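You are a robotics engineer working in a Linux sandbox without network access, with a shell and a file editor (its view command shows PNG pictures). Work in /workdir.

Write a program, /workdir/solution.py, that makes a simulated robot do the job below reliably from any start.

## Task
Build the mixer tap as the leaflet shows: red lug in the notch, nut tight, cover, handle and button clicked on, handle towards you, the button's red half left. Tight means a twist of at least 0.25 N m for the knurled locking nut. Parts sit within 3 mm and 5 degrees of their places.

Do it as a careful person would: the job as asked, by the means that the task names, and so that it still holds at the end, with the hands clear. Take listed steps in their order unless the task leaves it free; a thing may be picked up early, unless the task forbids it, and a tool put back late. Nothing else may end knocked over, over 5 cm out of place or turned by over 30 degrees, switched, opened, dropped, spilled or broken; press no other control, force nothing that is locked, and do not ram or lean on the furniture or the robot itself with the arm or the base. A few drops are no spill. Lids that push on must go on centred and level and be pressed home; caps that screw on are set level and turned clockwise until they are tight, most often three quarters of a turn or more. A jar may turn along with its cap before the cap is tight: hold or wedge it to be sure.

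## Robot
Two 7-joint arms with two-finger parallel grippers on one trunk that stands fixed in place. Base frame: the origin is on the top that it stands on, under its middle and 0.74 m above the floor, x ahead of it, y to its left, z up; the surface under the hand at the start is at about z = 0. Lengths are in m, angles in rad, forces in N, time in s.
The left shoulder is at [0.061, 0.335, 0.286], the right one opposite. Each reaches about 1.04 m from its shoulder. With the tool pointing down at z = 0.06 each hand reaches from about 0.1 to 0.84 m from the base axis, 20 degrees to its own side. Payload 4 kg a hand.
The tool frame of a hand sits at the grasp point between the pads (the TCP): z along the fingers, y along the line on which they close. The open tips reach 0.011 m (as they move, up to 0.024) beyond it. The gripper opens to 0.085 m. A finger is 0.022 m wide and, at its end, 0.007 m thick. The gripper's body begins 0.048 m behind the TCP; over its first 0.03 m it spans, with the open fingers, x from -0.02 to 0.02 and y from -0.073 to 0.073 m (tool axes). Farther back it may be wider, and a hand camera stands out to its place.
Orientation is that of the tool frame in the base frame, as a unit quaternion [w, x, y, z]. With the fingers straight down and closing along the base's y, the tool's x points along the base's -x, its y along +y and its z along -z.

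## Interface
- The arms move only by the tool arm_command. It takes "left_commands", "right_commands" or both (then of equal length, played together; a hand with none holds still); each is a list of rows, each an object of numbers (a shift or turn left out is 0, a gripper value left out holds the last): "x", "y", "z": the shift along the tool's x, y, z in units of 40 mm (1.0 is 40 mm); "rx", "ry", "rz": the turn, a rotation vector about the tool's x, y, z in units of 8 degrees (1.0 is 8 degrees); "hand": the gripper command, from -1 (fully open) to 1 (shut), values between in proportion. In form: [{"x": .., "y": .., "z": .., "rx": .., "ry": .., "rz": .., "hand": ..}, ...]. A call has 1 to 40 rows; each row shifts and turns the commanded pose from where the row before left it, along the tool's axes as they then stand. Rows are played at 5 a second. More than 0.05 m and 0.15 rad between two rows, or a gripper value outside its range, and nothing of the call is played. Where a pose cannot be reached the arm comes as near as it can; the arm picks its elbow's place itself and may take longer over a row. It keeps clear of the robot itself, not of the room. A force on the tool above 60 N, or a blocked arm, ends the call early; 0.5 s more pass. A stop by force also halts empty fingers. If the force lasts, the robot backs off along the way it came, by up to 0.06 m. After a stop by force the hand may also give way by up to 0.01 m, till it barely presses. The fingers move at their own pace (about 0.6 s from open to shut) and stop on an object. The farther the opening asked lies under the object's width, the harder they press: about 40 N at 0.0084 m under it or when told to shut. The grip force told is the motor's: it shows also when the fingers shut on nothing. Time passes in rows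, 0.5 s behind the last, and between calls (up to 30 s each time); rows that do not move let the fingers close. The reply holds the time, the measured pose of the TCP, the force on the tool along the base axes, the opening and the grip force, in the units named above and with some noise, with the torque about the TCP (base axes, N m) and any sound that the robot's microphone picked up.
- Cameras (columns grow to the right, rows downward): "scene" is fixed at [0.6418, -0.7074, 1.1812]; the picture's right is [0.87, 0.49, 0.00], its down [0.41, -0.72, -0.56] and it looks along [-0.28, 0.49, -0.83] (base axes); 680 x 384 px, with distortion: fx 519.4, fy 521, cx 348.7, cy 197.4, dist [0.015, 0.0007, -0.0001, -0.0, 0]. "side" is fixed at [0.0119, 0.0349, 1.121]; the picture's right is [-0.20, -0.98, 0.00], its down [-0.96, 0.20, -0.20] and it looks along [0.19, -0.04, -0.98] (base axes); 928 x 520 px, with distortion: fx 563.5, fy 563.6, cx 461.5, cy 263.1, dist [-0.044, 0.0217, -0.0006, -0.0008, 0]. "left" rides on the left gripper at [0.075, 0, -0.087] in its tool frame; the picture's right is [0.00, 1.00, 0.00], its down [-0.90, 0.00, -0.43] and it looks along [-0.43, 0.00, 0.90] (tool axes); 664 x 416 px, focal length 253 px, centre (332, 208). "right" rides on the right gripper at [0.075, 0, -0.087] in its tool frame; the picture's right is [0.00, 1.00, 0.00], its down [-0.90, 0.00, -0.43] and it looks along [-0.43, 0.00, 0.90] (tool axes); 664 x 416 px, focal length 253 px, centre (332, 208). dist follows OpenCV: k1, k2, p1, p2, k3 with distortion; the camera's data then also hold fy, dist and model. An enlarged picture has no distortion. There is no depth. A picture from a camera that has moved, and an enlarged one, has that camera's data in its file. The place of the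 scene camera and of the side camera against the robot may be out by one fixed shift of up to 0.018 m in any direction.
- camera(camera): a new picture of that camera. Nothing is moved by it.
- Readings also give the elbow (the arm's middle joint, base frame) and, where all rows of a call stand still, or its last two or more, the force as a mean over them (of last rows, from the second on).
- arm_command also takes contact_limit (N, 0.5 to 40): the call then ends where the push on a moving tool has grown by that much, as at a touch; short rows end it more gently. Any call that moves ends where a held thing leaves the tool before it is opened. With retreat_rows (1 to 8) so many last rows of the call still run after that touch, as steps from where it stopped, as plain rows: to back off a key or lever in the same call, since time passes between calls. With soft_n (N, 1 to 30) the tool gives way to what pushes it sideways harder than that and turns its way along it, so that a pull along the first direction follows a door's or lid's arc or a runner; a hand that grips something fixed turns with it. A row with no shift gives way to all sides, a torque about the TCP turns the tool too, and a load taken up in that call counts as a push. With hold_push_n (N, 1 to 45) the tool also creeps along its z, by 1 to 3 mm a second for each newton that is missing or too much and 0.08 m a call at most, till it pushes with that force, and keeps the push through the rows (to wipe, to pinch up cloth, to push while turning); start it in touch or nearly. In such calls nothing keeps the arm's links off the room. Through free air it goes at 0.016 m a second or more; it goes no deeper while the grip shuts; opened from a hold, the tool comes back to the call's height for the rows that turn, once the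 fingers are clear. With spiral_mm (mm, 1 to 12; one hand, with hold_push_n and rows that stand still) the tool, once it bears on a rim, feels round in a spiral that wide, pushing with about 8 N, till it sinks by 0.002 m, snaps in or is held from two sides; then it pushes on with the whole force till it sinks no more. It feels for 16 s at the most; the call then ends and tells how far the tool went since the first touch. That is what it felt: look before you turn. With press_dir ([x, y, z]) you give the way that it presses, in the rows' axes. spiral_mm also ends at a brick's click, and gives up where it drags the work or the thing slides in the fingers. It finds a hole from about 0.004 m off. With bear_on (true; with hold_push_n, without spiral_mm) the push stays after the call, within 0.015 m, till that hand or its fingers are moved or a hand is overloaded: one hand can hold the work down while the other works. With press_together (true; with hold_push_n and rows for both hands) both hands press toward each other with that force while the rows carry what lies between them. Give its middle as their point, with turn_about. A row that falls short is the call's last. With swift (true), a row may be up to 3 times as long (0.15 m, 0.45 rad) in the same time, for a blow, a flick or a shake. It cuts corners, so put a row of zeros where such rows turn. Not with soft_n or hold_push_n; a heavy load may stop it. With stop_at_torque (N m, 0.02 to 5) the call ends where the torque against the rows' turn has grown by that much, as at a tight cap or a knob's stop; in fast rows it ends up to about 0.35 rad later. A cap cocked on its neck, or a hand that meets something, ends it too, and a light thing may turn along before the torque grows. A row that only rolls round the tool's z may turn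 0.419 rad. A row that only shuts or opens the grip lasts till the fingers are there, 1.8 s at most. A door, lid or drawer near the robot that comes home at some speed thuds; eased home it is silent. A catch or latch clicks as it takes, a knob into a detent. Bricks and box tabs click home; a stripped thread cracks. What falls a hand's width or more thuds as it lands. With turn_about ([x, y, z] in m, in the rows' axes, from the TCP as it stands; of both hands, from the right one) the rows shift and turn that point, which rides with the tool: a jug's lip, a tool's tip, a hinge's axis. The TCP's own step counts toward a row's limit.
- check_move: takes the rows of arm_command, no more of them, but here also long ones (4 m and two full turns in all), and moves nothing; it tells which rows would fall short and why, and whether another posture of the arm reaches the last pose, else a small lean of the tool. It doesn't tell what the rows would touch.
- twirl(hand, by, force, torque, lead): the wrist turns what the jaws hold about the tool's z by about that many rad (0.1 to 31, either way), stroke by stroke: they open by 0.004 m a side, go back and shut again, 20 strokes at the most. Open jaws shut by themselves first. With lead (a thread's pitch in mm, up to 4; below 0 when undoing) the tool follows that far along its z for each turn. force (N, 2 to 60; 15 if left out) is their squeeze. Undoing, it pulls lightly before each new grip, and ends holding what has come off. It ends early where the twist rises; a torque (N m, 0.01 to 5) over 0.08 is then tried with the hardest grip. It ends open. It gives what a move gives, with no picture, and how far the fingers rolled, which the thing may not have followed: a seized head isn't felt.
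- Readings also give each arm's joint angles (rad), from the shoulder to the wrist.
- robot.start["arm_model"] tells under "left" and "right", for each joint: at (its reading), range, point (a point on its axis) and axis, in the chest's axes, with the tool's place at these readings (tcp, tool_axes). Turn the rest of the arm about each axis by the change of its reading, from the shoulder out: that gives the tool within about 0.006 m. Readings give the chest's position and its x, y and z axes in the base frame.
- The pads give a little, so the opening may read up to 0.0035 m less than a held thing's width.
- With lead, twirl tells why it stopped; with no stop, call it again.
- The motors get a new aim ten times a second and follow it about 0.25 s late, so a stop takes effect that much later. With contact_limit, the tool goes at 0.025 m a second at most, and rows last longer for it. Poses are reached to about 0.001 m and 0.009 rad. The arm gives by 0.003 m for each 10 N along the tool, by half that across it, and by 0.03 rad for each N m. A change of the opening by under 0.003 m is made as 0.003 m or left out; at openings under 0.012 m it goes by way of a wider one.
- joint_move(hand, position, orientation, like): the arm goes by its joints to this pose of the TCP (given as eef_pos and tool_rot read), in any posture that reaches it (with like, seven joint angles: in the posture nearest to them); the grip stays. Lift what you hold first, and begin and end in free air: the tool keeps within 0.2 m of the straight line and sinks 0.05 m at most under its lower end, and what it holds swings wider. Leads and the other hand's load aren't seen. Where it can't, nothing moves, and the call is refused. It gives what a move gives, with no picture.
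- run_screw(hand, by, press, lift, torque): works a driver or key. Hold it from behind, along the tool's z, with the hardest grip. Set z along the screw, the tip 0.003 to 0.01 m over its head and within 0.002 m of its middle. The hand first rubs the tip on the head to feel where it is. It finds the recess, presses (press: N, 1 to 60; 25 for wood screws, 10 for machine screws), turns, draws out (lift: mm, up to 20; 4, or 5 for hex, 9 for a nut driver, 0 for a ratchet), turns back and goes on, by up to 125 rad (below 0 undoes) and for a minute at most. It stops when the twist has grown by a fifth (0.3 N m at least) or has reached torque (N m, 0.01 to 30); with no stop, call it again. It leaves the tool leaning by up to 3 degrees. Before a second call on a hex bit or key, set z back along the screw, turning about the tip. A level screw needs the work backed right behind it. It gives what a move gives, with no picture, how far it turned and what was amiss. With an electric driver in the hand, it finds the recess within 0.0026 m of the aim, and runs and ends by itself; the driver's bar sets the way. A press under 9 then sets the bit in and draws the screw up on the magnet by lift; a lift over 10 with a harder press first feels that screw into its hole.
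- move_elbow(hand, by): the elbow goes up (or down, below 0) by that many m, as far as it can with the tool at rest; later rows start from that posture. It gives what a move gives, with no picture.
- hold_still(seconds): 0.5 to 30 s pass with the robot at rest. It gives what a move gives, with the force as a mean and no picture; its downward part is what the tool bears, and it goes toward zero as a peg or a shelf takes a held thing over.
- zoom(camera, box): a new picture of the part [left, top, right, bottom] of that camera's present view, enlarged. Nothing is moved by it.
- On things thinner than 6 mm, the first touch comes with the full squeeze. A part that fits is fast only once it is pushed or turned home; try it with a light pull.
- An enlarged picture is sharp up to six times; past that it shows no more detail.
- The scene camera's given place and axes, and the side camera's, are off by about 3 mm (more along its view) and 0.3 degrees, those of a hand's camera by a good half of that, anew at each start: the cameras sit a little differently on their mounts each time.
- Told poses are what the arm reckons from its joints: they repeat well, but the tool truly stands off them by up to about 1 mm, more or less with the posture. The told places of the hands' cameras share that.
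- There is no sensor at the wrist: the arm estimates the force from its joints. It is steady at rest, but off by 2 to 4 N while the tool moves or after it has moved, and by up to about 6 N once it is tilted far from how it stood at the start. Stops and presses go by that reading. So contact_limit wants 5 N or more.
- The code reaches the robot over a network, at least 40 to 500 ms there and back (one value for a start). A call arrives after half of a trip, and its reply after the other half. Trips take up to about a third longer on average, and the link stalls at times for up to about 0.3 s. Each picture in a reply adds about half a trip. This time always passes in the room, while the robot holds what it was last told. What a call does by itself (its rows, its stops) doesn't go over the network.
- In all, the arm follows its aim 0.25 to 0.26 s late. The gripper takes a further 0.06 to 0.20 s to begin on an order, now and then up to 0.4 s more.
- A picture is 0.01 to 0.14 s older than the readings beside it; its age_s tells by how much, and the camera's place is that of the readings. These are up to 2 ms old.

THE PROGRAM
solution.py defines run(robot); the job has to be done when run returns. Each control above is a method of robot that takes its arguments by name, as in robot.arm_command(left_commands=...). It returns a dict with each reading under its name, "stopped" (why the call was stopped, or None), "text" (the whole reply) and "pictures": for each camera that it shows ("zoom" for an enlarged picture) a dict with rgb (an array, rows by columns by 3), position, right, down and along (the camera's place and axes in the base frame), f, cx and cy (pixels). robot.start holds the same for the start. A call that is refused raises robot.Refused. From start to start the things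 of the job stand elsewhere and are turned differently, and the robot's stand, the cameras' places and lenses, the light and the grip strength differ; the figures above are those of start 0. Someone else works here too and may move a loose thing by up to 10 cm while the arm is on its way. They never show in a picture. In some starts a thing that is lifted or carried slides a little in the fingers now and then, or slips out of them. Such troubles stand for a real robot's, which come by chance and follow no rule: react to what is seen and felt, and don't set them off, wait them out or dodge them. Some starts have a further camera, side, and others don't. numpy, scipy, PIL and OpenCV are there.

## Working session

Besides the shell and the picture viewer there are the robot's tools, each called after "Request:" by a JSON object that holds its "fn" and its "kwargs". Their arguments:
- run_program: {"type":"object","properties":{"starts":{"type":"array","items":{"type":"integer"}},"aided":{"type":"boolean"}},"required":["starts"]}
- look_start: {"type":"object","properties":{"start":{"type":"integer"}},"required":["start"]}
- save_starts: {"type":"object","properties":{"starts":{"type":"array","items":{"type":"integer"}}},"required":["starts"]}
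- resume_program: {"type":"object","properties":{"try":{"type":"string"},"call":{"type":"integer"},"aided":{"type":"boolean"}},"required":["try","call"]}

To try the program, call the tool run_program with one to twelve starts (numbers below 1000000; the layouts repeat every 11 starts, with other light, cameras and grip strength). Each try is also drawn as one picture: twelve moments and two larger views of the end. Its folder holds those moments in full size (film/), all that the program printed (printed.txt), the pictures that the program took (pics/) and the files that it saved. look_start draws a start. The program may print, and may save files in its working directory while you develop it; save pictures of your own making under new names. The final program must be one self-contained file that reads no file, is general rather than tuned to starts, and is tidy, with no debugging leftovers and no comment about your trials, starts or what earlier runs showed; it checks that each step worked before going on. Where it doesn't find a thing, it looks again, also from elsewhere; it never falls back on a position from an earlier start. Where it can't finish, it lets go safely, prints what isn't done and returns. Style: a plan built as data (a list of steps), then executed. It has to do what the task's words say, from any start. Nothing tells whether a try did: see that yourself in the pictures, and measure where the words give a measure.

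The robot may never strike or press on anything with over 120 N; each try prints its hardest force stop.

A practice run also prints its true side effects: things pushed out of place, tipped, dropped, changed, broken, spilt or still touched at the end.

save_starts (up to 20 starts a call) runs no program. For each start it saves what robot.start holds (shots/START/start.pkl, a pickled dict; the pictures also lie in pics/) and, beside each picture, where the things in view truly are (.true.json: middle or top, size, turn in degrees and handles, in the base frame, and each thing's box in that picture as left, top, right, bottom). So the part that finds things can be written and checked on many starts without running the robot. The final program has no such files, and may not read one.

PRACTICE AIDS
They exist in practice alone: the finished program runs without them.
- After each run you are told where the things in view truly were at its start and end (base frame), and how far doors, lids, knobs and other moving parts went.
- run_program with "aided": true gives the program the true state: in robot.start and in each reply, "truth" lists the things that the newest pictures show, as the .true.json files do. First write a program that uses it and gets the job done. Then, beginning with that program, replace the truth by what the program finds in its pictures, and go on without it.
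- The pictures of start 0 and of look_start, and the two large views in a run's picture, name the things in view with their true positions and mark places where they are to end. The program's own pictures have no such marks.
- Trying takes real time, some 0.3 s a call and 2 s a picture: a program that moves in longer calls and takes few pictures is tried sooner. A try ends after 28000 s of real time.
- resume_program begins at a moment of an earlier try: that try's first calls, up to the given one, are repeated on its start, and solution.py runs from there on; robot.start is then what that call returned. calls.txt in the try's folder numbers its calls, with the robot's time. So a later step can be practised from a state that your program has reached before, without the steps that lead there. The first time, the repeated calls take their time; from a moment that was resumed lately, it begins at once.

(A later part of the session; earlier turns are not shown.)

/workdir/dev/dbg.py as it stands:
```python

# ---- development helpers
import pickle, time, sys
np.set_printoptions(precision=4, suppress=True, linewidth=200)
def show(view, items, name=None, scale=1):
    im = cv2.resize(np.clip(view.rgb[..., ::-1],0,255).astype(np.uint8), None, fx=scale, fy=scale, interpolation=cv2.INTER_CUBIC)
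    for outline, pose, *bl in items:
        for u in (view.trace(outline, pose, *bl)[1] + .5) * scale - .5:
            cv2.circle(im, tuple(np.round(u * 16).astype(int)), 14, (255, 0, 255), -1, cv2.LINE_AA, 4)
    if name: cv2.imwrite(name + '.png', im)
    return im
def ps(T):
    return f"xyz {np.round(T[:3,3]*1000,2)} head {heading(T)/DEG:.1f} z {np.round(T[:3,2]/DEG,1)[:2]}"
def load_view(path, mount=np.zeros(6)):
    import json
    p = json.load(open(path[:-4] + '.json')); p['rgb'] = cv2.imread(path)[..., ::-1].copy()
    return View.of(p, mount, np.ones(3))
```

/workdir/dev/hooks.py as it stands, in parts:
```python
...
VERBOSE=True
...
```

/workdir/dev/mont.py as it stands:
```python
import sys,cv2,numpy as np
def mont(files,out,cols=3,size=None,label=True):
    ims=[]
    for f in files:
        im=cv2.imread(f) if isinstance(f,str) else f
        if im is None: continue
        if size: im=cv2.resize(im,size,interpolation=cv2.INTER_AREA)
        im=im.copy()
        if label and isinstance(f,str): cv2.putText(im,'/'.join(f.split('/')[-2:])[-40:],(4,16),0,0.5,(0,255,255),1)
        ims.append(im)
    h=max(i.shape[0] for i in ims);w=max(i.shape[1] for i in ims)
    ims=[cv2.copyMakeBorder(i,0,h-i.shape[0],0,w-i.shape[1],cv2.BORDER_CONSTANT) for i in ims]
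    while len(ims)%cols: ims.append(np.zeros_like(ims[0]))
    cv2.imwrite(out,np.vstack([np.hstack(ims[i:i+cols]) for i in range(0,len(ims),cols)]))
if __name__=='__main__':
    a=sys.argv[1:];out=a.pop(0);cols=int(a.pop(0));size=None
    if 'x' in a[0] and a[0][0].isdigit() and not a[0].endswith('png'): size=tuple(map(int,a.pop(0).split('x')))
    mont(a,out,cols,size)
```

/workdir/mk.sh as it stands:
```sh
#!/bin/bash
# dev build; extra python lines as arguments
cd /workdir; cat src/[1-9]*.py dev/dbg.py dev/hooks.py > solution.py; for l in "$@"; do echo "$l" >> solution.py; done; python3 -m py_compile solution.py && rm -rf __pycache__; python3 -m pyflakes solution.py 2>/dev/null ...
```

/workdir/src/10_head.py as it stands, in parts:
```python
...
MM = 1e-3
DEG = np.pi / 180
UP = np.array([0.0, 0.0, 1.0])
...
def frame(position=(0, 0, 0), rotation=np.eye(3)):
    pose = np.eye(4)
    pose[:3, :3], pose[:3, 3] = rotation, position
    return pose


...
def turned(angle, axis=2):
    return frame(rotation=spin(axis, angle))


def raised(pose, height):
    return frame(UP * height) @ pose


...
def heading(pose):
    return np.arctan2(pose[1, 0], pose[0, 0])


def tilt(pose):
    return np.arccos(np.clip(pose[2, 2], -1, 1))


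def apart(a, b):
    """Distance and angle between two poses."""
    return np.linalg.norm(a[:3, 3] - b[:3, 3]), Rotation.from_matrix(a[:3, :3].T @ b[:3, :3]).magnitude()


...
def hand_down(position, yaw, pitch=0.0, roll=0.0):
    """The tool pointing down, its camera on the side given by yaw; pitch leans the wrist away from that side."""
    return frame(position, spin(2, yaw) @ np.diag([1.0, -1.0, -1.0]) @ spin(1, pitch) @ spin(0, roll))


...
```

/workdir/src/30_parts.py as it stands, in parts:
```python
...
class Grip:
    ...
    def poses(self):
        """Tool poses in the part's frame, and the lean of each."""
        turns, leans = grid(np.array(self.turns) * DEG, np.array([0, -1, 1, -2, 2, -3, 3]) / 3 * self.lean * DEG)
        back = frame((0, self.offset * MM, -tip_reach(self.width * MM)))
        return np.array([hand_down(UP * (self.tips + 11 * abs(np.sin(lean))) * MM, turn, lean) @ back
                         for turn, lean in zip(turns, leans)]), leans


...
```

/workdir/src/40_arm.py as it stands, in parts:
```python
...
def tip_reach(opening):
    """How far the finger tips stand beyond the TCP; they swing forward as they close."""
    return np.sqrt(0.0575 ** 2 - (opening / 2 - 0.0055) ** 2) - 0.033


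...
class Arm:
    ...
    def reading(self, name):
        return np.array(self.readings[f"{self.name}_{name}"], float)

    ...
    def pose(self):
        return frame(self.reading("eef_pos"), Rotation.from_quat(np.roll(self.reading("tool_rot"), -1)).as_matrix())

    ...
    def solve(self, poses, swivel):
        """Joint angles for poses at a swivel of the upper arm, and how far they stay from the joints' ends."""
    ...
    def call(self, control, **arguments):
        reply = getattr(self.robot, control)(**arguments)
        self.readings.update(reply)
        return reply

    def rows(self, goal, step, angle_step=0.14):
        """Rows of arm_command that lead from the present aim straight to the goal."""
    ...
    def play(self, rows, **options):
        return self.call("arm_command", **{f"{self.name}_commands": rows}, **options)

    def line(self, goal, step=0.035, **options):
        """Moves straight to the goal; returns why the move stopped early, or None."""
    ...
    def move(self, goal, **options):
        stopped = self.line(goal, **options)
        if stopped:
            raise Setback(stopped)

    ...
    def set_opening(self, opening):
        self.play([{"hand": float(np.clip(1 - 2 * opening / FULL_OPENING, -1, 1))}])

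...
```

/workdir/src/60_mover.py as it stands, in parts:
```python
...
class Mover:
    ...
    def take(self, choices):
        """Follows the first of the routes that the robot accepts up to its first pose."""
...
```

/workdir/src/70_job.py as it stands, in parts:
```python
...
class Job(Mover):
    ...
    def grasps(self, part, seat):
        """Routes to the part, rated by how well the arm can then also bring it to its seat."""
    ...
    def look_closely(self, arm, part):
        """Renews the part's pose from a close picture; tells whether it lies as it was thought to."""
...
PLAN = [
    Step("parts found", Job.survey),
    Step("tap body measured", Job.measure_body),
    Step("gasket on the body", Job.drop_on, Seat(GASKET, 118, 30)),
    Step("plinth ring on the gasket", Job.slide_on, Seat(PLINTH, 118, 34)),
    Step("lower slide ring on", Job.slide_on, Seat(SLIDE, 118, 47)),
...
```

```bash
cd /workdir; sed -e "s/\(left\|right\) joints allow a turn.*\]//" runs/014_start1/printed.txt | cut -c1-260 | head -120
```

```text
=== 0 parts found (call 0, t 0, real 0)
   #2 t3 r joint0  p[ 289.7 -180.   359.4] F[ 1.6  0.1 -1.2] w85.1 
  take right cost 0.68 yaw 180 lean 0 swivel -0.00
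   #10 t16 r joint0  p[ 341.9 -433.3  370. ] F[ 2.  -0.9 -0.4] w85.1 
   #12 t22 l joint0  p[ 249.8 -139.7  359.7] F[1.  1.8 0.4] w85.1 
  take left cost 0.28 yaw 0 lean 0 swivel 0.00
   #21 t43 l joint0  p[270.3 260.2 360.5] F[ 0.5 -0.2 -0.4] w85.1 
  take left cost 0.46 yaw 180 lean 0 swivel 0.45
   #30 t62 l joint0  p[270.  260.2 360.1] F[-0.4  0.2  1. ] w85.1 
  take left cost 0.18 yaw 0 lean 0 swivel 0.00
  search: xyz [203.68 -48.42   0.  ] head 179.9 z [0. 0.] 
      gasket 14 xyz [168.64 331.69  13.96] head 95.9 z [-0.  0.]
      plinth ring 0 xyz [ 76.45 200.37  -0.01] head 0.0 z [-0. -0.]
      slide ring 14 xyz [183.15 157.8   14.  ] head -84.6 z [-0.  0.]
      spout 5.4 xyz [ 377.03 -148.04    5.37] head 92.3 z [-0.8 12. ]
      slide ring 14 xyz [175.46 244.08  14.  ] head 95.4 z [-0. -0.]
      cartridge 0 xyz [250.8  265.69   0.02] head 114.1 z [-0.  0.]
      nut 0 xyz [306.71 115.3   -0.02] head 0.0 z [0. 0.]
      dome cover 0 xyz [ 294.42 -397.93    0.08] head -0.0 z [-0.  0.]
      handle 0 xyz [ 147.07 -299.32   -0.02] head 19.9 z [-0. -0.]
      button 0 xyz [ 414.98 -338.39    0.  ] head 91.3 z [0. 0.]
=== 1 tap body measured (call 37, t 62, real 45)
   #39 t76 l joint0  p[203.6 -48.8 290. ] F[1.3 1.2 1. ] w85.1 
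  take left cost 0.06 yaw 50 lean 0 swivel 0.00
   #40 t77 l arm_c1  p[203.9 -48.5 290.3] F[1.5 1.3 1.1] w85.1 
    f001_sighted_tap q 0.79 xyz [204.23 -52.8    3.13] head 179.9 z [ 0. -0.] | d [ 0.5 -4.4  3.1] 0.0deg
   #42 t79 l arm_c4  p[203.1 -48.6 150. ] F[0.2 0.3 1. ] w85.1 
    f002_sighted_tap q 0.80 xyz [203.8  -52.58   3.01] head 179.9 z [ 0. -0.] | d [-0.4  0.2 -0.1] 0.0deg
   #44 t82 l arm_c7  p[203.3 -48.9 200.1] F[ 1.3  0.5 -0.6] w85.1 
    f003_sighted_tap q 0.84 xyz [205.01 -51.74   2.93] head 179.9 z [ 0. -0.] | d [ 1.2  0.8 -0.1] 0.0deg
   #46 t85 l arm_c7  p[203.6 -48.5 149.6] F[0.  1.4 1.5] w85.1 
    f004_sighted_tap q 0.80 xyz [204.78 -50.58   3.25] head 179.9 z [ 0. -0.] | d [-0.2  1.2  0.3] 0.0deg
   #48 t87 l arm_c3  p[204.  -47.9 250.8] F[-0.1  0.5  0.5] w85.1 
    f005_sighted_tap q 0.80 xyz [205.02 -50.57   3.28] head 179.9 z [0. 0.] | d [0.2 0.  0. ] 0.0deg
  calib left [-0.5 -0.2  3.  -1.1  0.1  0.1] xyz [203.66 -51.26   0.42] head 179.9 z [0. 0.]
   #50 t89 l arm_c2  p[203.2 -47.9 290.4] F[-0.3  0.1 -0.7] w85.1 
   #51 t92 l joint0  p[ 30.9 162.4 370. ] F[0.7 0.1 1.2] w85.1 
   #53 t98 r joint0  p[203.5 -48.  289.7] F[ 2.   0.2 -0.5] w85.1 
  take right cost 0.10 yaw -145 lean 0 swivel -0.00
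   #54 t99 r arm_c1  p[203.6 -48.3 290. ] F[ 2.1  0.3 -0.4] w85.1 
    f006_sighted_tap q 0.67 xyz [205.35 -47.68   2.86] head 179.9 z [-0.  0.] | d [1.7 0.7 2.9] 0.0deg
   #56 t101 r arm_c4  p[203.5 -48.4 149.5] F[ 0.3 -0.3  0.2] w85.1 
    f007_sighted_tap q 0.77 xyz [204.83 -47.41   2.33] head 179.9 z [-0.  0.] | d [-0.5  0.3 -0.5] 0.0deg
   #58 t104 r arm_c7  p[203.6 -49.  200.4] F[ 0.3 -0.6 -0.4] w85.1 
    f008_sighted_tap q 0.71 xyz [203.32 -48.82   2.52] head 179.9 z [-0.  0.] | d [-1.5 -1.4  0.2] 0.0deg
   #60 t107 r arm_c7  p[203.2 -48.3 149.6] F[ 0.1 -1.5  0.2] w85.1 
    f009_sighted_tap q 0.75 xyz [203.59 -50.94   2.17] head 179.9 z [-0.  0.] | d [ 0.3 -2.1 -0.4] 0.0deg
   #62 t109 r arm_c3  p[203.3 -48.6 250.1] F[ 0.7  0.2 -0.8] w85.1 
    f010_sighted_tap q 0.64 xyz [203.41 -51.07   2.47] head 179.9 z [-0.  0.] | d [-0.2 -0.1  0.3] 0.0deg
  calib right [ 0.   1.2  2.9  0.1 -0.7 -0.3] xyz [205.45 -49.7    0.27] head 179.9 z [0. 0.]
=== 2 gasket on the body (call 63, t 109, real 60)
   #64 t111 r arm_c2  p[203.5 -48.9 290.1] F[ 1.1 -1.1  0.2] w85.1 
   #65 t119 l joint0  p[289.9 523.3 370.1] F[ 1.1 -0.4  0.2] w85.1 
   #67 t127 r joint0  p[193.1 324.4 289.6] F[ 1.1  0.4 -1.4] w85.1 
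  take right cost 1.57 yaw 96 lean 6 swivel -0.00
   #68 t129 r arm_c1 [0.6] p[192.8 324.1 289.8] F[ 1.4 -0.2 -2. ] w16.3 
   #69 t131 r arm_c6  p[192.3 325.3 110.1] F[ 0.4 -0.1 -0.7] w16.3 
    f011_lying_gasket q 0.00 xyz [165.02 328.07   0.09] head 95.9 z [-0.  0.] | d [-3.6 -3.6  0.1] 0.0deg
    f012_lying_gasket q 0.65 xyz [167.8  330.94  13.86] head -84.0 z [ 0. -0.] | d [-0.8 -0.8 -0.1] 179.9deg
   #71 t134 r arm_c4  p[191.1 329.8  47.5] F[1.  0.7 0.6] w16.3 
   #72 t135 r arm_c3 {'contact_limit': 6} p[190.8 331.1  39.2] F[ 1.5 -0.5  2.4] w16.3 
   #73 t136 r arm_c1  p[190.6 331.   39.8] F[ 1.5 -1.5  1.2] w16.3 
   #74 t137 r arm_c1  p[191.3 330.1  40. ] F[ 1.3 -0.3  1.3] w16.3 
   #75 t138 r arm_c1  p[190.4 331.1  40. ] F[1.4 0.5 0.9] w16.3 
   #76 t139 r arm_c1  p[191.8 330.9  40. ] F[ 0.4 -0.4  0.6] w16.3 
   #77 t141 r arm_c1 [1.0] p[192.  331.8  42.2] F[ 1.4 -0.2  2.6] w6.8 
   #78 t142 r arm_c5  p[191.7 330.9  66.1] F[1.3 0.5 0.2] w0.0  stopped in row 4 (right hand): the held thing left the tool; the commanded pose is now the measured one
   #79 t144 r arm_c1 [0.6] p[191.7 331.1  66.4] F[1.2 1.4 0.6] w16.7 
gasket on the body: the gasket isn't in the fingers
   #80 t146 r arm_c9  p[191.1 330.2 289.3] F[ 1.  -0.2 -1.7] w16.7 
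   #81 t148 l joint0  p[290.1 523.  370.1] F[ 0.9 -0.3  0.6] w85.1 
   #83 t150 r joint0  p[191.7 322.6 289.5] F[ 0.   0.2 -0.7] w16.7 
  take right cost 2.12 yaw 96 lean 6 swivel -0.00
   #84 t151 r arm_c1 [0.6] p[191.4 322.7 289.6] F[-0.1  0.3 -0.8] w16.7 
   #85 t153 r arm_c6  p[191.9 323.   96.5] F[0.7 0.  0. ] w16.7 
    f013_lying_gasket q 0.00 xyz [163.56 314.77  -0.02] head 96.0 z [-0. -0.] | d [ -4.1 -15.2  -0. ] 0.0deg
    f014_lying_gasket q 0.39 xyz [160.82 312.96  13.99] head -104.0 z [0. 0.] | d [ -6.8 -17.1  -0. ] 160.1deg
   #87 t156 r arm_c8  p[191.4 322.1 289.9] F[ 1.6 -0.4 -1.2] w16.7 
   #88 t160 l joint0  p[174.9 528.5 370. ] F[1.5 1.7 0.8] w85.1 
   #90 t161 r joint0  p[185.2 310.2 290.2] F[ 2.3 -0.9 -0.3] w16.7 
  take right cost 2.58 yaw 106 lean 6 swivel -0.00
   #91 t162 r arm_c1 [0.6] p[185.5 310.2 289.8] F[ 2.3 -0.8 -0.3] w16.7 
   #92 t165 r arm_c6  p[185.3 309.6 109.4] F[ 1.2 -0.2 -0.9] w16.7 
    f015_lying_gasket q 0.00 xyz [159.3  310.46   0.1 ] head -104.0 z [0. 0.] | d [-1.5 -2.5  0.1] 0.0deg
    f016_lying_gasket q 0.49 xyz [160.88 312.9   13.97] head 79.1 z [-0. -0.] | d [ 0.1 -0.1 -0. ] 176.9deg
   #94 t167 r arm_c4  p[183.6 317.7  47.9] F[ 1.2 -0.8 -0.4] w16.7 
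   #95 t168 r arm_c1  p[183.6 317.4  48. ] F[ 1.3 -0.5 -0.8] w16.7 
   #96 t169 r arm_c1  p[184.  316.7  46.3] F[ 0.1 -0.5 -0.1] w16.7 
   #97 t170 r arm_c1  p[183.2 317.5  47.8] F[ 1.1  0.  -1.1] w16.7 
   #98 t172 r arm_c3 {'contact_limit': 6} p[183.5 318.   36.8] F[ 1.9 -0.5 -0.3] w16.7 
   #99 t173 r arm_c1  p[183.6 318.4  40.6] F[ 1.6  0.  -1.4] w16.7 
   #100 t174 r arm_c1  p[183.5 318.3  38.8] F[ 1.9  0.2 -0.9] w16.7 
   #101 t175 r arm_c1  p[182.8 317.9  40.5] F[ 2.5  0.5 -1.1] w16.7 
   #102 t176 r arm_c1  p[183.  317.8  40.2] F[ 2.5  0.5 -1.1] w16.7 
   #103 t178 r arm_c1 [1.0] p[183.8 318.9  42.9] F[0.7 1.3 2.9] w6.8 
   #104 t179 r arm_c5  p[183.7 317.9  62. ] F[ 0.8 -0.2 -0.1] w0.0  stopped in row 4 (right hand): the held thing left the tool; the commanded pose is now the measured one
   #105 t180 r arm_c1 [0.6] p[183.5 317.9  61.8] F[ 0.9  0.  -0.1] w16.7 
gasket on the body: the gasket isn't in the fingers
   #106 t184 r arm_c10  p[184.3 317.  290. ] F[ 1.6  1.  -1.2] w16.7 
   #107 t185 l joint0  p[175.1 528.7 370. ] F[1.7 1.8 0.9] w85.1 
   #109 t186 r joint0  p[185.6 310.8 290.2] F[ 1.   0.5 -0.8] w16.7 
  take right cost 3.39 yaw 109 lean 6 swivel -0.00
   #110 t187 r arm_c1 [0.6] p[185.5 309.8 290. ] F[ 1.8  0.3 -0.6] w16.7 
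   #111 t189 r arm_c6  p[186.3 309.8  96.1] F[0.9 1.3 1.3] w16.7 
    f017_lying_gasket q 0.00 xyz [169.46 327.18  -0.04] head -100.8 z [ 0. -0.] | d [ 8.6 15.4 -0. ] 0.0deg
    f018_lying_gasket q 0.03 xyz [168.06 329.88  13.83] head -80.2 z [ 0. -0.] | d [ 7.2 18.1 -0.2] 20.6deg
   #113 t192 r arm_c8  p[186.3 309.  290.5] F[ 1.3  0.7 -0.7] w16.7 
   #114 t197 r joint0  p[ 290.3 -137.7  369.8] F[2.2 1.3 1. ] w16.7 
   #116 t201 l joint0  p[161.  311.5 360.5] F[0.4 1.8 0.8] w85.1 
  take left cost 0.12 yaw 63 lean 0 swivel 0.00
  search: xyz [204.56 -50.48   0.35] head 179.9 z [0. 0.] 
      gasket 14 xyz [174.51 280.59  13.93] head 100.2 z [-0. -0.]
      plinth ring 0 xyz [ 75.25 201.    -0.02] head 0.0 z [-0. -0.]
      slide ring 14 xyz [200.68 145.3   14.01] head 111.5 z [ 0. -0.]
      spout 5.4 xyz [ 377.03 -148.04    5.37] head 92.3 z [-0.8 12. ]
      slide ring 14 xyz [189.05 227.28  13.98] head 99.9 z [-0.  0.]
      cartridge 0 xyz [251.71 265.79   0.01] head 117.0 z [-0. -0.]
      nut 0 xyz [304.18 114.71   0.01] head 0.0 z [ 0. -0.]
      dome cover 0 xyz [ 294.42 -397.93    0.08] head -0.0 z [-0.  0.]
      handle 0 xyz [ 147.07 -299.32   -0.02] head 19.9 z [-0. -0.]
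```

```bash
cd /workdir; cat dev/x4.py; cut -c1-220 runs/010_start0/printed.txt; grep -A14 "===== 0" runs/009_start0/printed.txt | cut -c1-240;  grep -A14 "===== 0" runs/011_start0/printed.txt | cut -c1-240; python3 dev/mont.py my/m.png 3 runs/014_start1/f012*.jpg runs/014_start1/f014*.jpg runs/014_start1/f018*.jpg runs/010_start0/g*_[01].png
```

```text
def tr(rd,name): return [t['centre'] for t in rd.get('truth',[]) if name in t['name']]
def run(robot):
    rd=dict(robot.start);robot.start['arm_model']=pickle.load(open('/workdir/shots/0/start.pkl','rb'))['arm_model']
    L=Arm(robot,'left',rd);R=Arm(robot,'right',rd);ax,L.mount,R.mount=pickle.load(open('/workdir/my/state.pkl','rb'))
    a=L;P=frame([0.3,0.277,0.014]);yaw=77*DEG
    goto(a,hand_down([0.3,0.277,0.25],yaw))
    for k,(mode,w) in enumerate((('od',0.040),('od',0.030),('wall',0.003),('wall',0.0))):
        a.line(hand_down(P[:3,3]+[0,0,0.11],yaw))
        v=a.zoom(P[:3,3]+[0,0,.004],0.05);P,q=fit(v,SH['gasket'],P,reach=.015,depth=0,doubt=(.005,.005,.0005,1e-5,1e-5,1e-6));print(mode,w,ps(P),q)
        if mode=='od': a.set_opening(0.07);G=hand_down((P@[0,0,-0.007+tip_reach(w),1])[:3],yaw)
        else: a.set_opening(0.022);G=hand_down((P@[0,0,0.0005+tip_reach(0.01),1])[:3],yaw)@frame([0,0.023,0])
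        a.line(raised(G,0.02));print(a.line(G,contact_limit=8),F(a));a.settle(G)
        a.set_opening(w);print('closed',F(a));keep(a.zoom(P[:3,3]+[0,0,.004],0.04),f'g{k}_0')
        a.line(raised(G,0.02),step=0.01)
        for j in range(1,3):
            keep(a.zoom(P[:3,3]+[0,0,.024],0.04),f'g{k}_{j}');r=a.call('camera',camera='scene');print(F(a),tr(r,'gasket'));a.call('hold_still',seconds=5)
        a.line(raised(G,0.001),contact_limit=8);a.set_opening(0.07 if mode=='od' else 0.022);a.line(raised(G,0.04))
goto left xyz [300. 277. 250.] head 77.0 z [0. 0.] ok True err [-0.2  0.1 -0.2] 0.26 dt 11.1
od 0.04 xyz [299.34 275.64  13.84] head 0.0 z [-0.  0.] 0.8349816111244167
None z 29.5 F [-0.9 -2.1  1.1] T [ 0.3  -0.14  0.15] w 70.4 ff 0.0 t 104.5
closed z 29.8 F [-0.6 -2.2  0.6] T [ 0.3  -0.18  0.11] w 41.2 ff 1.0 t 109.6
z 49.4 F [-1.1 -1.6 -1.8] T [ 0.19 -0.09  0.12] w 40.7 ff 2.0 t 111.2 [[0.299, 0.277, 0.016]]
z 49.5 F [-1.1 -1.8 -1.6] T [ 0.23 -0.09  0.12] w 40.5 ff 0.0 t 117.7 [[0.299, 0.277, 0.016]]
od 0.03 xyz [298.29 275.6   13.74] head 0.0 z [-0.  0.] 0.8396883095347969
None z 30.6 F [-0.3 -1.  -0.3] T [ 0.2  -0.03  0.13] w 70.4 ff 0.0 t 133.2
closed z 31.0 F [ 0.  -1.5  0. ] T [ 0.27 -0.1   0.08] w 32.1 ff 18.0 t 138.5
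z 50.9 F [ 0.1 -0.7 -1.6] T [ 0.18 -0.11  0.14] w 32.1 ff 18.1 t 140.0 [[0.299, 0.277, 0.035]]
z 50.8 F [ 1.3 -0.7 -1.6] T [0.15 0.1  0.16] w 29.3 ff 6.8 t 146.4 [[0.299, 0.277, 0.032]]
wall 0.003 xyz [296.85 276.71  13.65] head 0.0 z [-0.  0.] 0.8311419930360777
None z 38.4 F [ 1.5 -0.5 -0.4] T [0.14 0.15 0.1 ] w 22.0 ff 0.0 t 162.3
closed z 38.5 F [ 0.9  0.4 -0.1] T [0.01 0.12 0.05] w 9.2 ff 29.0 t 166.4
z 58.8 F [-0.2 -0.4 -1.1] T [ 0.18 -0.07  0.1 ] w 9.2 ff 29.5 t 168.1 [[0.297, 0.276, 0.036]]
z 58.5 F [-0.3 -0.3 -1.2] T [ 0.18 -0.08  0.1 ] w 9.2 ff 29.0 t 174.5 [[0.297, 0.276, 0.036]]
wall 0.0 xyz [296.9  275.16  13.76] head 0.0 z [-0.  0.] 0.8544410980661965
None z 38.7 F [-1.  -2.   0.1] T [ 0.22 -0.13  0.12] w 22.0 ff 0.1 t 189.8
closed z 39.0 F [-0.2 -2.9  0.5] T [ 0.32 -0.04  0.1 ] w 9.2 ff 39.2 t 194.8
z 58.8 F [ 0.8  0.7 -1.8] T [-0.08  0.07  0.02] w 9.2 ff 40.3 t 196.5 [[0.297, 0.275, 0.036]]
z 58.6 F [ 0.8  0.6 -1.8] T [-0.07  0.07  0.02] w 9.2 ff 40.3 t 202.9 [[0.297, 0.275, 0.036]]
===== 0 gasket 87.3
goto left xyz [300. 277. 270.] head 77.0 z [0. 0.] ok True err [-0.1 -0.1  0.5] 0.24 dt 11.0
gasket table xyz [299.26 275.44  13.81] head -0.0 z [-0.  0.] 0.8532351834596807
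None z 24.2 F [-1.5 -3.4  0.2] T [ 0.49 -0.22  0.16] w 74.3 ff 0.0 t 104.9
closed z 24.4 F [-1.4 -3.2  0.3] T [ 0.45 -0.21  0.15] w 50.4 ff 0.3 t 106.2
None z 64.7 F [-0.6 -1.6 -0.3] T [ 0.32 -0.03  0.1 ] w 50.4 ff 0.1 t 107.7
gasket in hand lift expected xyz [299.06 275.54  54.11] head -0.0 z [-0.  0.] seen xyz [300.75 277.54  48.96] head -0.0 z [-2.4 -1.4] 0.33
z 270.6 F [-0.2 -0.8 -1.1] T [ 0.14 -0.07  0.14] w 50.4 ff 0.1 t 110.8
goto left xyz [ 254.27 -101.07  270.  ] head 90.0 z [-0.  0.] ok True err [-0.5 -0.3  0. ] 0.49 dt 4.3
gasket in hand hover expected xyz [ 255.37 -101.33  129.81] head 12.9 z [0.2 0.3] seen xyz [253.87 -99.68 125.78] head 12.9 z [-0.1  1.5] 0.17
z 133.4 F [-0.4 -2.2 -0.6] T [ 0.4  -0.07  0.11] w 50.4 ff 0.1 t 125.0
down to 0.1165 part xyz [ 254.38 -101.63  116.71] head 13.1 z [0.2 0.3] z 127.3 F [ 0.8 -2.3  0.4] T [0.4  0.09 0.15] w 50.4 ff 0.0 t 126.4  | 
z 127.2 F [-0.1 -1.5  0.1] T [ 0.27 -0.07  0.12] w 70.4 ff 0.0 t 129.7  | 
 | 
done xyz [ 255.67 -103.47   24.66] head 180.0 z [1.2 0.3] 0.0910386753737246
===== 0 gasket 87.3
goto left xyz [300. 277. 270.] head 77.0 z [0. 0.] ok True err [-0.2  0.   0.5] 0.24 dt 11.0
gasket table xyz [299.16 275.39  13.97] head 0.0 z [-0.  0.] 0.8530073421668434
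None z 38.2 F [ 0.6 -3.2  1.3] T [0.41 0.07 0.08] w 22.0 ff 0.1 t 105.3
closed z 40.3 F [ 0.7 -3.1  3.8] T [0.43 0.24 0.11] w 8.4 ff 40.4 t 106.4
stopped in row 3 (left hand): the held thing left the tool; the commanded pose is now the measured one z 67.4 F [ 0.1 -1.8 -0.4] T [0.32 0.06 0.11] w 0.0 ff 32.4 t 107.6
gasket in hand lift expected xyz [299.37 274.84  40.97] head 0.0 z [-0.2  0.1] seen xyz [300.32 273.27  46.7 ] head -0.0 z [-0.4 -0.1] 0.12
z 270.5 F [-0.4 -2.9 -0.7] T [ 0.44 -0.07  0.16] w 0.0 ff 31.4 t 110.6
goto left xyz [ 277.61 -101.18  270.  ] head 90.0 z [-0.1  0.1] ok True err [-0.3 -0.1 -0.4] 0.29 dt 4.1
gasket in hand hover expected xyz [ 254.75 -101.11  129.9 ] head 13.1 z [-0.2 -0.2] seen xyz [ 255.6  -100.15  126.61] head 13.1 z [0.  0.9] 0.16
z 148.5 F [-0.4 -2.2  1.3] T [ 0.35 -0.18  0.1 ] w 0.0 ff 31.7 t 124.4
down to 0.1165 part xyz [ 254.05 -101.51  116.5 ] head 13.1 z [-0.2 -0.2] z 142.9 F [ 0.8 -2.6  1. ] T [0.41 0.03 0.08] w 0.0 ff 31.4 t 125.8  | 
z 143.2 F [ 1.  -1.6  1.1] T [0.22 0.1  0.05] w 18.1 ff 0.0 t 129.2  | 
 | 
done xyz [ 259.21 -108.42   25.73] head -180.0 z [ 0.9 -0.4] 0.12566353587134677
```

View /workdir/my/m.png

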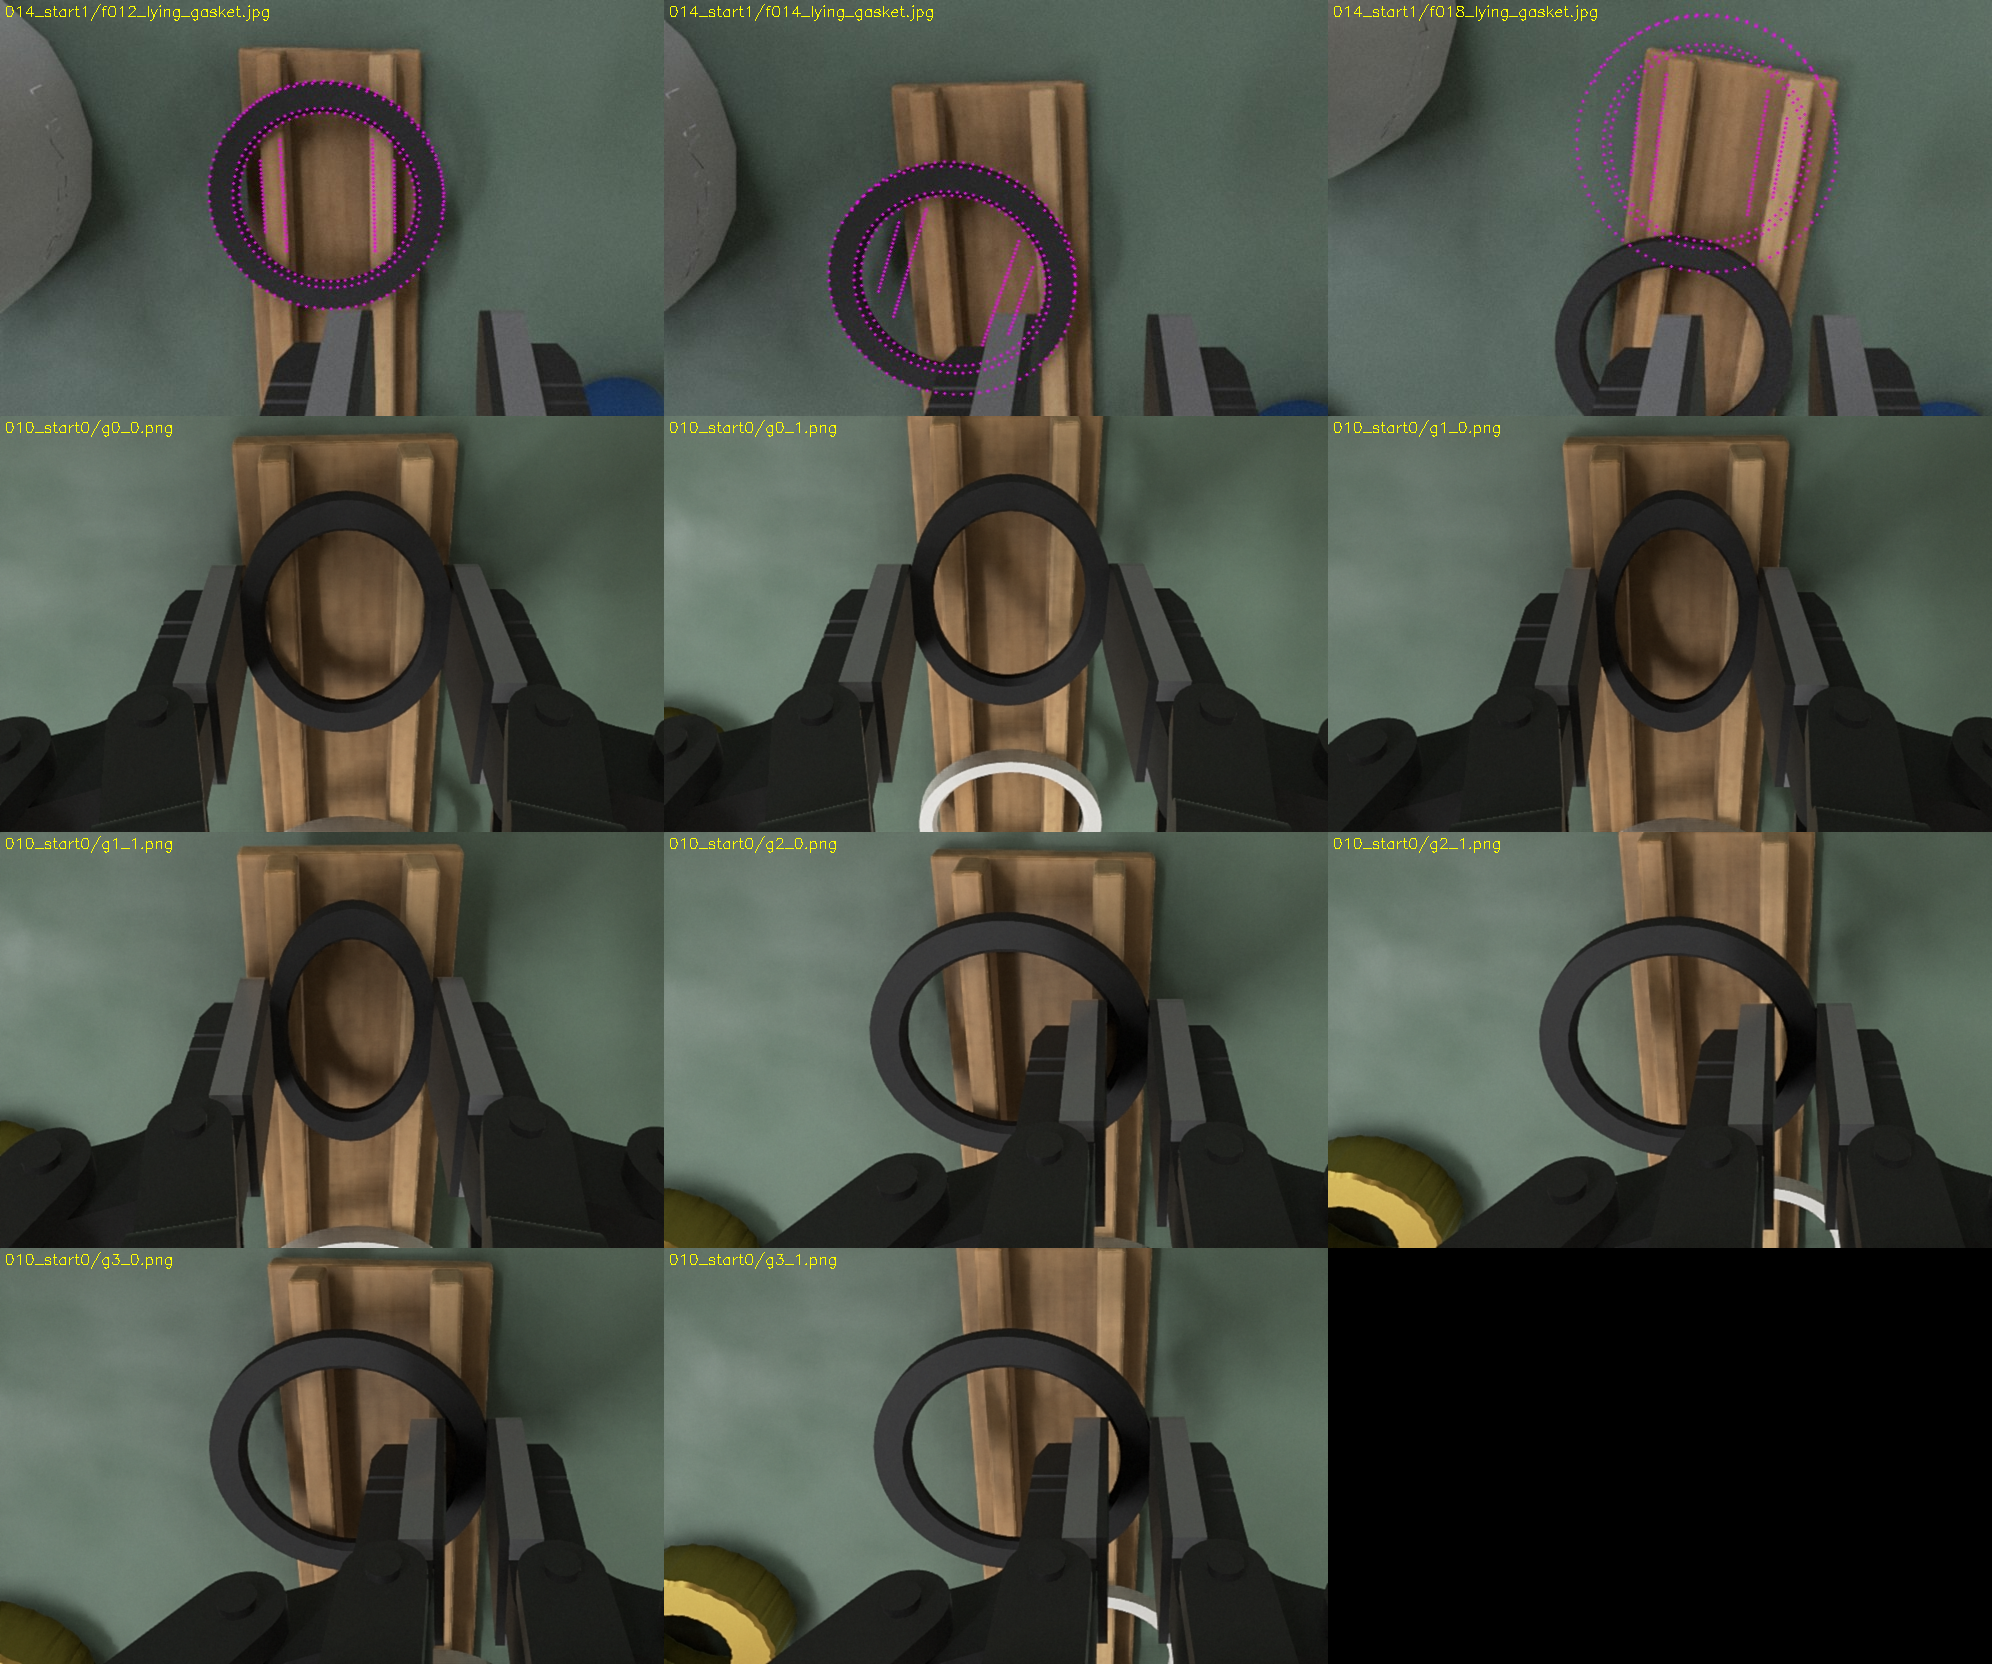

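```bash
cd /workdir; sed -i 's/^                ex=.*$/                ex=" ".join(l for l in r["text"].split("\\n") if not l.startswith(("left_","right_","time_s","chest","left joints","right joints"))).strip()/' dev/hooks.py; grep -n "^===" runs/014_start1/printed.txt; sed -n 60,66p runs/014_start1/calls.txt | cut -c1-200
cat > dev/y1.py <<'E'

def _exp(job,seat):
    part=job.parts[0];route=job.take([r for r in job.grasps(part,seat) if tilt(r.poses[2]@turned(np.pi,0))<0.01]);a=route.arm
    global VERBOSE;VERBOSE=False
    a.set_opening(0.017);a.move(route.poses[1]);G=a.aim.copy()
    def e(tag): print(tag,'err to aim',np.round((a.pose[:3,3]-a.aim[:3,3])*1000,2),'rel G',np.round((a.pose[:3,3]-G[:3,3])*1000,2),round(apart(a.pose,a.aim)[1]/DEG,2),a.reading('force'))
    e('arrive')
    for i in range(3): a.play([{'x':0.}]);e('zero')
    for i in range(2): a.call('hold_still',seconds=1);e('still')
    for d in ([1,0,0],[1,0,0],[-1,0,0],[-1,0,0],[0,.5,0],[0,.5,0],[0,-.5,0],[0,-.5,0],[0,0,.5],[0,0,.5],[0,0,-.5],[0,0,-.5],[0,0,-5],[0,0,-5],[0,0,5],[0,0,5]):
        a.line(frame(np.array(d)*MM)@a.aim);e(str(d))
    for d in ([1,0,0],[-1,0,0],[0,0,-5],[0,0,5]):
        g=frame(np.array(d)*MM)@a.aim;a.play(a.rows(g,.035)+[{'x':0.}]*3);a.aim=g;e('3 more rows '+str(d))
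    grip=np.linalg.solve(part.pose,route.poses[2]);yaw=heading(route.poses[2])
    for back,ask in ((0,8),(0,6),(0.5,8),(0,0),(0.5,6),(1,8)):
        a.line(G);job.look_closely(a,part)
        T=hand_down(part.pose[:3,3]+UP*tip_reach(0.009),yaw)@frame([0,0.023,0])
        a.line(raised(T,0.008));s=a.line(raised(T,-0.004),step=.002,contact_limit=6);print('touch',s and s[:60],np.round((a.pose[:3,3]-T[:3,3])*1000,1),a.reading('force'))
        if back: a.line(raised(a.aim,back*MM))
        a.set_opening(ask*MM);print(back,ask,'closed',np.round((a.pose[:3,3]-T[:3,3])*1000,1),a.reading('force'),a.opening,a.reading('finger_force'))
        s=a.line(raised(T,0.008),step=.004);a.call('hold_still',seconds=4);print('   lifted',s,a.opening,a.reading('finger_force'))
        a.line(raised(T,0.001),step=.004);a.set_opening(0.017)
PLAN[2]=replace(PLAN[2],action=_exp)
E
./mk.sh "$(cat dev/y1.py)" "RESUME=('runs/014_start1',2);STOP=3"
```

```text
1:=== 0 parts found (call 0, t 0, real 0)
22:=== 1 tap body measured (call 37, t 62, real 45)
51:=== 2 gasket on the body (call 63, t 109, real 60)
60 106.9 s arm_command
61 107.3 s zoom
62 109.1 s arm_command
63 109.5 s zoom
64 111.3 s arm_command
65 119.2 s joint_move
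66 119.5 s check_move
```

Request:
{"fn": "resume_program", "kwargs": {"try": "runs/014_start1", "call": 62}}

```text
start 1: the program ran to its end; ended at 261 s after 88 calls; force stops 0; side effects: none; picture: runs/015_start1/film.png
truly, at the start (base frame, m): base gasket middle [0.168, 0.331, 0.016], turned -85.0 degrees; plinth ring middle [0.076, 0.201, 0.007], turned -134.0 degrees; slide ring middle [0.175, 0.245, 0.016], turned -85.0 degrees; swivel spout middle [0.372, -0.063, 0.025], turned -178.0 degrees; slide ring middle [0.183, 0.16, 0.016], turned -85.0 degrees; valve cartridge middle [0.252, 0.268, 0.036], turned -156.0 degrees; knurled locking nut middle [0.305, 0.115, 0.008], turned -144.0 degrees; dome cover middle [0.295, -0.397, 0.012], turned -138.0 degrees; tap handle middle [0.18, -0.289, 0.017], turned 110.0 degrees; hot and cold button middle [0.416, -0.338, 0.006], turned -84.0 degrees; tap carton middle [0.58, 0.42, 0.035], turned -86.0 degrees; mixer tap leaflet middle [0.543, -0.056, 0.133], turned -98.0 degrees
truly, at the end (base frame, m): base gasket middle [0.172, 0.323, 0.016], turned -83.0 degrees; plinth ring middle [0.076, 0.201, 0.007], turned -134.0 degrees; slide ring middle [0.178, 0.245, 0.016], turned -84.0 degrees; swivel spout middle [0.372, -0.063, 0.025], turned -178.0 degrees; slide ring middle [0.187, 0.159, 0.016], turned -84.0 degrees; valve cartridge middle [0.252, 0.268, 0.036], turned -156.0 degrees; knurled locking nut middle [0.305, 0.115, 0.008], turned -144.0 degrees; dome cover middle [0.295, -0.397, 0.012], turned -138.0 degrees; tap handle middle [0.18, -0.289, 0.017], turned 110.0 degrees; hot and cold button middle [0.416, -0.338, 0.006], turned -84.0 degrees; ring rest middle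 [0.178, 0.245, 0.007], turned -84.0 degrees; tap carton middle [0.58, 0.42, 0.035], turned -86.0 degrees
7 {'contact_limit': 6} p[183.1 307.7  38.4] F[ 1.2 -1.4  0.5] w16.3 stopped in row 7 (right hand): the force on the tool changed by as much as was asked; the commanded pose now lies on the row's line, as far along as the tool got
touch stopped in row 7 (right hand): the force on the tool changed [ 0.2 -0.2  0.2] [ 1.2 -1.4  0.5]
0 0 closed [ 0.1 -0.   0.3] [ 1.1 -1.2  0.6] 0.0087 32.9
   #66 t224 r hold_0 {'seconds': 4} p[183.  307.4  45.7] F[ 0.9 -0.5 -0.5] w8.7 
   lifted None 0.0087 32.9
    f009_lying_gasket q 0.00 xyz [166.38 324.3   -0.07] head 96.0 z [0. 0.] | d [-3.  -2.2  0.2] 0.0deg
    f010_lying_gasket q 0.65 xyz [170.05 325.82  13.76] head 97.2 z [0. 0.] | d [ 0.7 -0.7  0. ] 1.2deg
   #72 t233 r arm_c6 {'contact_limit': 6} p[183.9 307.3  38.1] F[ 0.  -0.6  1.2] w16.7 stopped in row 6 (right hand): the force on the tool changed by as much as was asked; the commanded pose now lies on the row's line, as far along as the tool got
touch stopped in row 6 (right hand): the force on the tool changed [ 0.4  0.1 -0.1] [ 0.  -0.6  1.2]
0.5 6 closed [ 0.4 -0.1 -0. ] [ 0.1 -0.7  0.6] 0.0087 8.8
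   #76 t242 r hold_0 {'seconds': 4} p[183.7 306.3  45.8] F[ 0.5  0.2 -0.1] w8.7 
   lifted None 0.0087 8.5
    f011_lying_gasket q 0.00 xyz [166.94 322.45  -0.01] head 97.2 z [0. 0.] | d [-3.1 -3.4  0.2] 0.0deg
    f012_lying_gasket q 0.64 xyz [170.58 323.99  13.8 ] head 94.3 z [0. 0.] | d [ 0.5 -1.8  0. ] 2.9deg
   #82 t250 r arm_c7 {'contact_limit': 6} p[183.5 305.   38.1] F[0.4 0.4 1.2] w16.3 stopped in row 7 (right hand): the force on the tool changed by as much as was asked; the commanded pose now lies on the row's line, as far along as the tool got
touch stopped in row 7 (right hand): the force on the tool changed [-0.6 -0.4 -0.2] [0.4 0.4 1.2]
1 8 closed [-0.2 -0.7  1.1] [0.3 1.6 0.8] 0.0087 5.1
   #86 t258 r hold_0 {'seconds': 4} p[184.8 305.3  46. ] F[ 0.8  0.7 -1.1] w8.7 
   lifted None 0.0087 4.5
=== 3 plinth ring on the gasket (call 88, t 261, real 66)
=== 4 lower slide ring on (call 88, t 261, real 66)
=== 5 spout on (call 88, t 261, real 66)
=== 6 upper slide ring on (call 88, t 261, real 66)
=== 7 cartridge in, its red lug in the notch (call 88, t 261, real 66)
=== 8 nut tight (call 88, t 261, real 66)
=== 9 dome cover clicked on (call 88, t 261, real 66)
=== 10 handle clicked on, towards the robot (call 88, t 261, real 66)
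=== 11 button clicked on, red half left (call 88, t 261, real 66)
=== 12 hands clear (call 88, t 261, real 66)
The tap is built.
```

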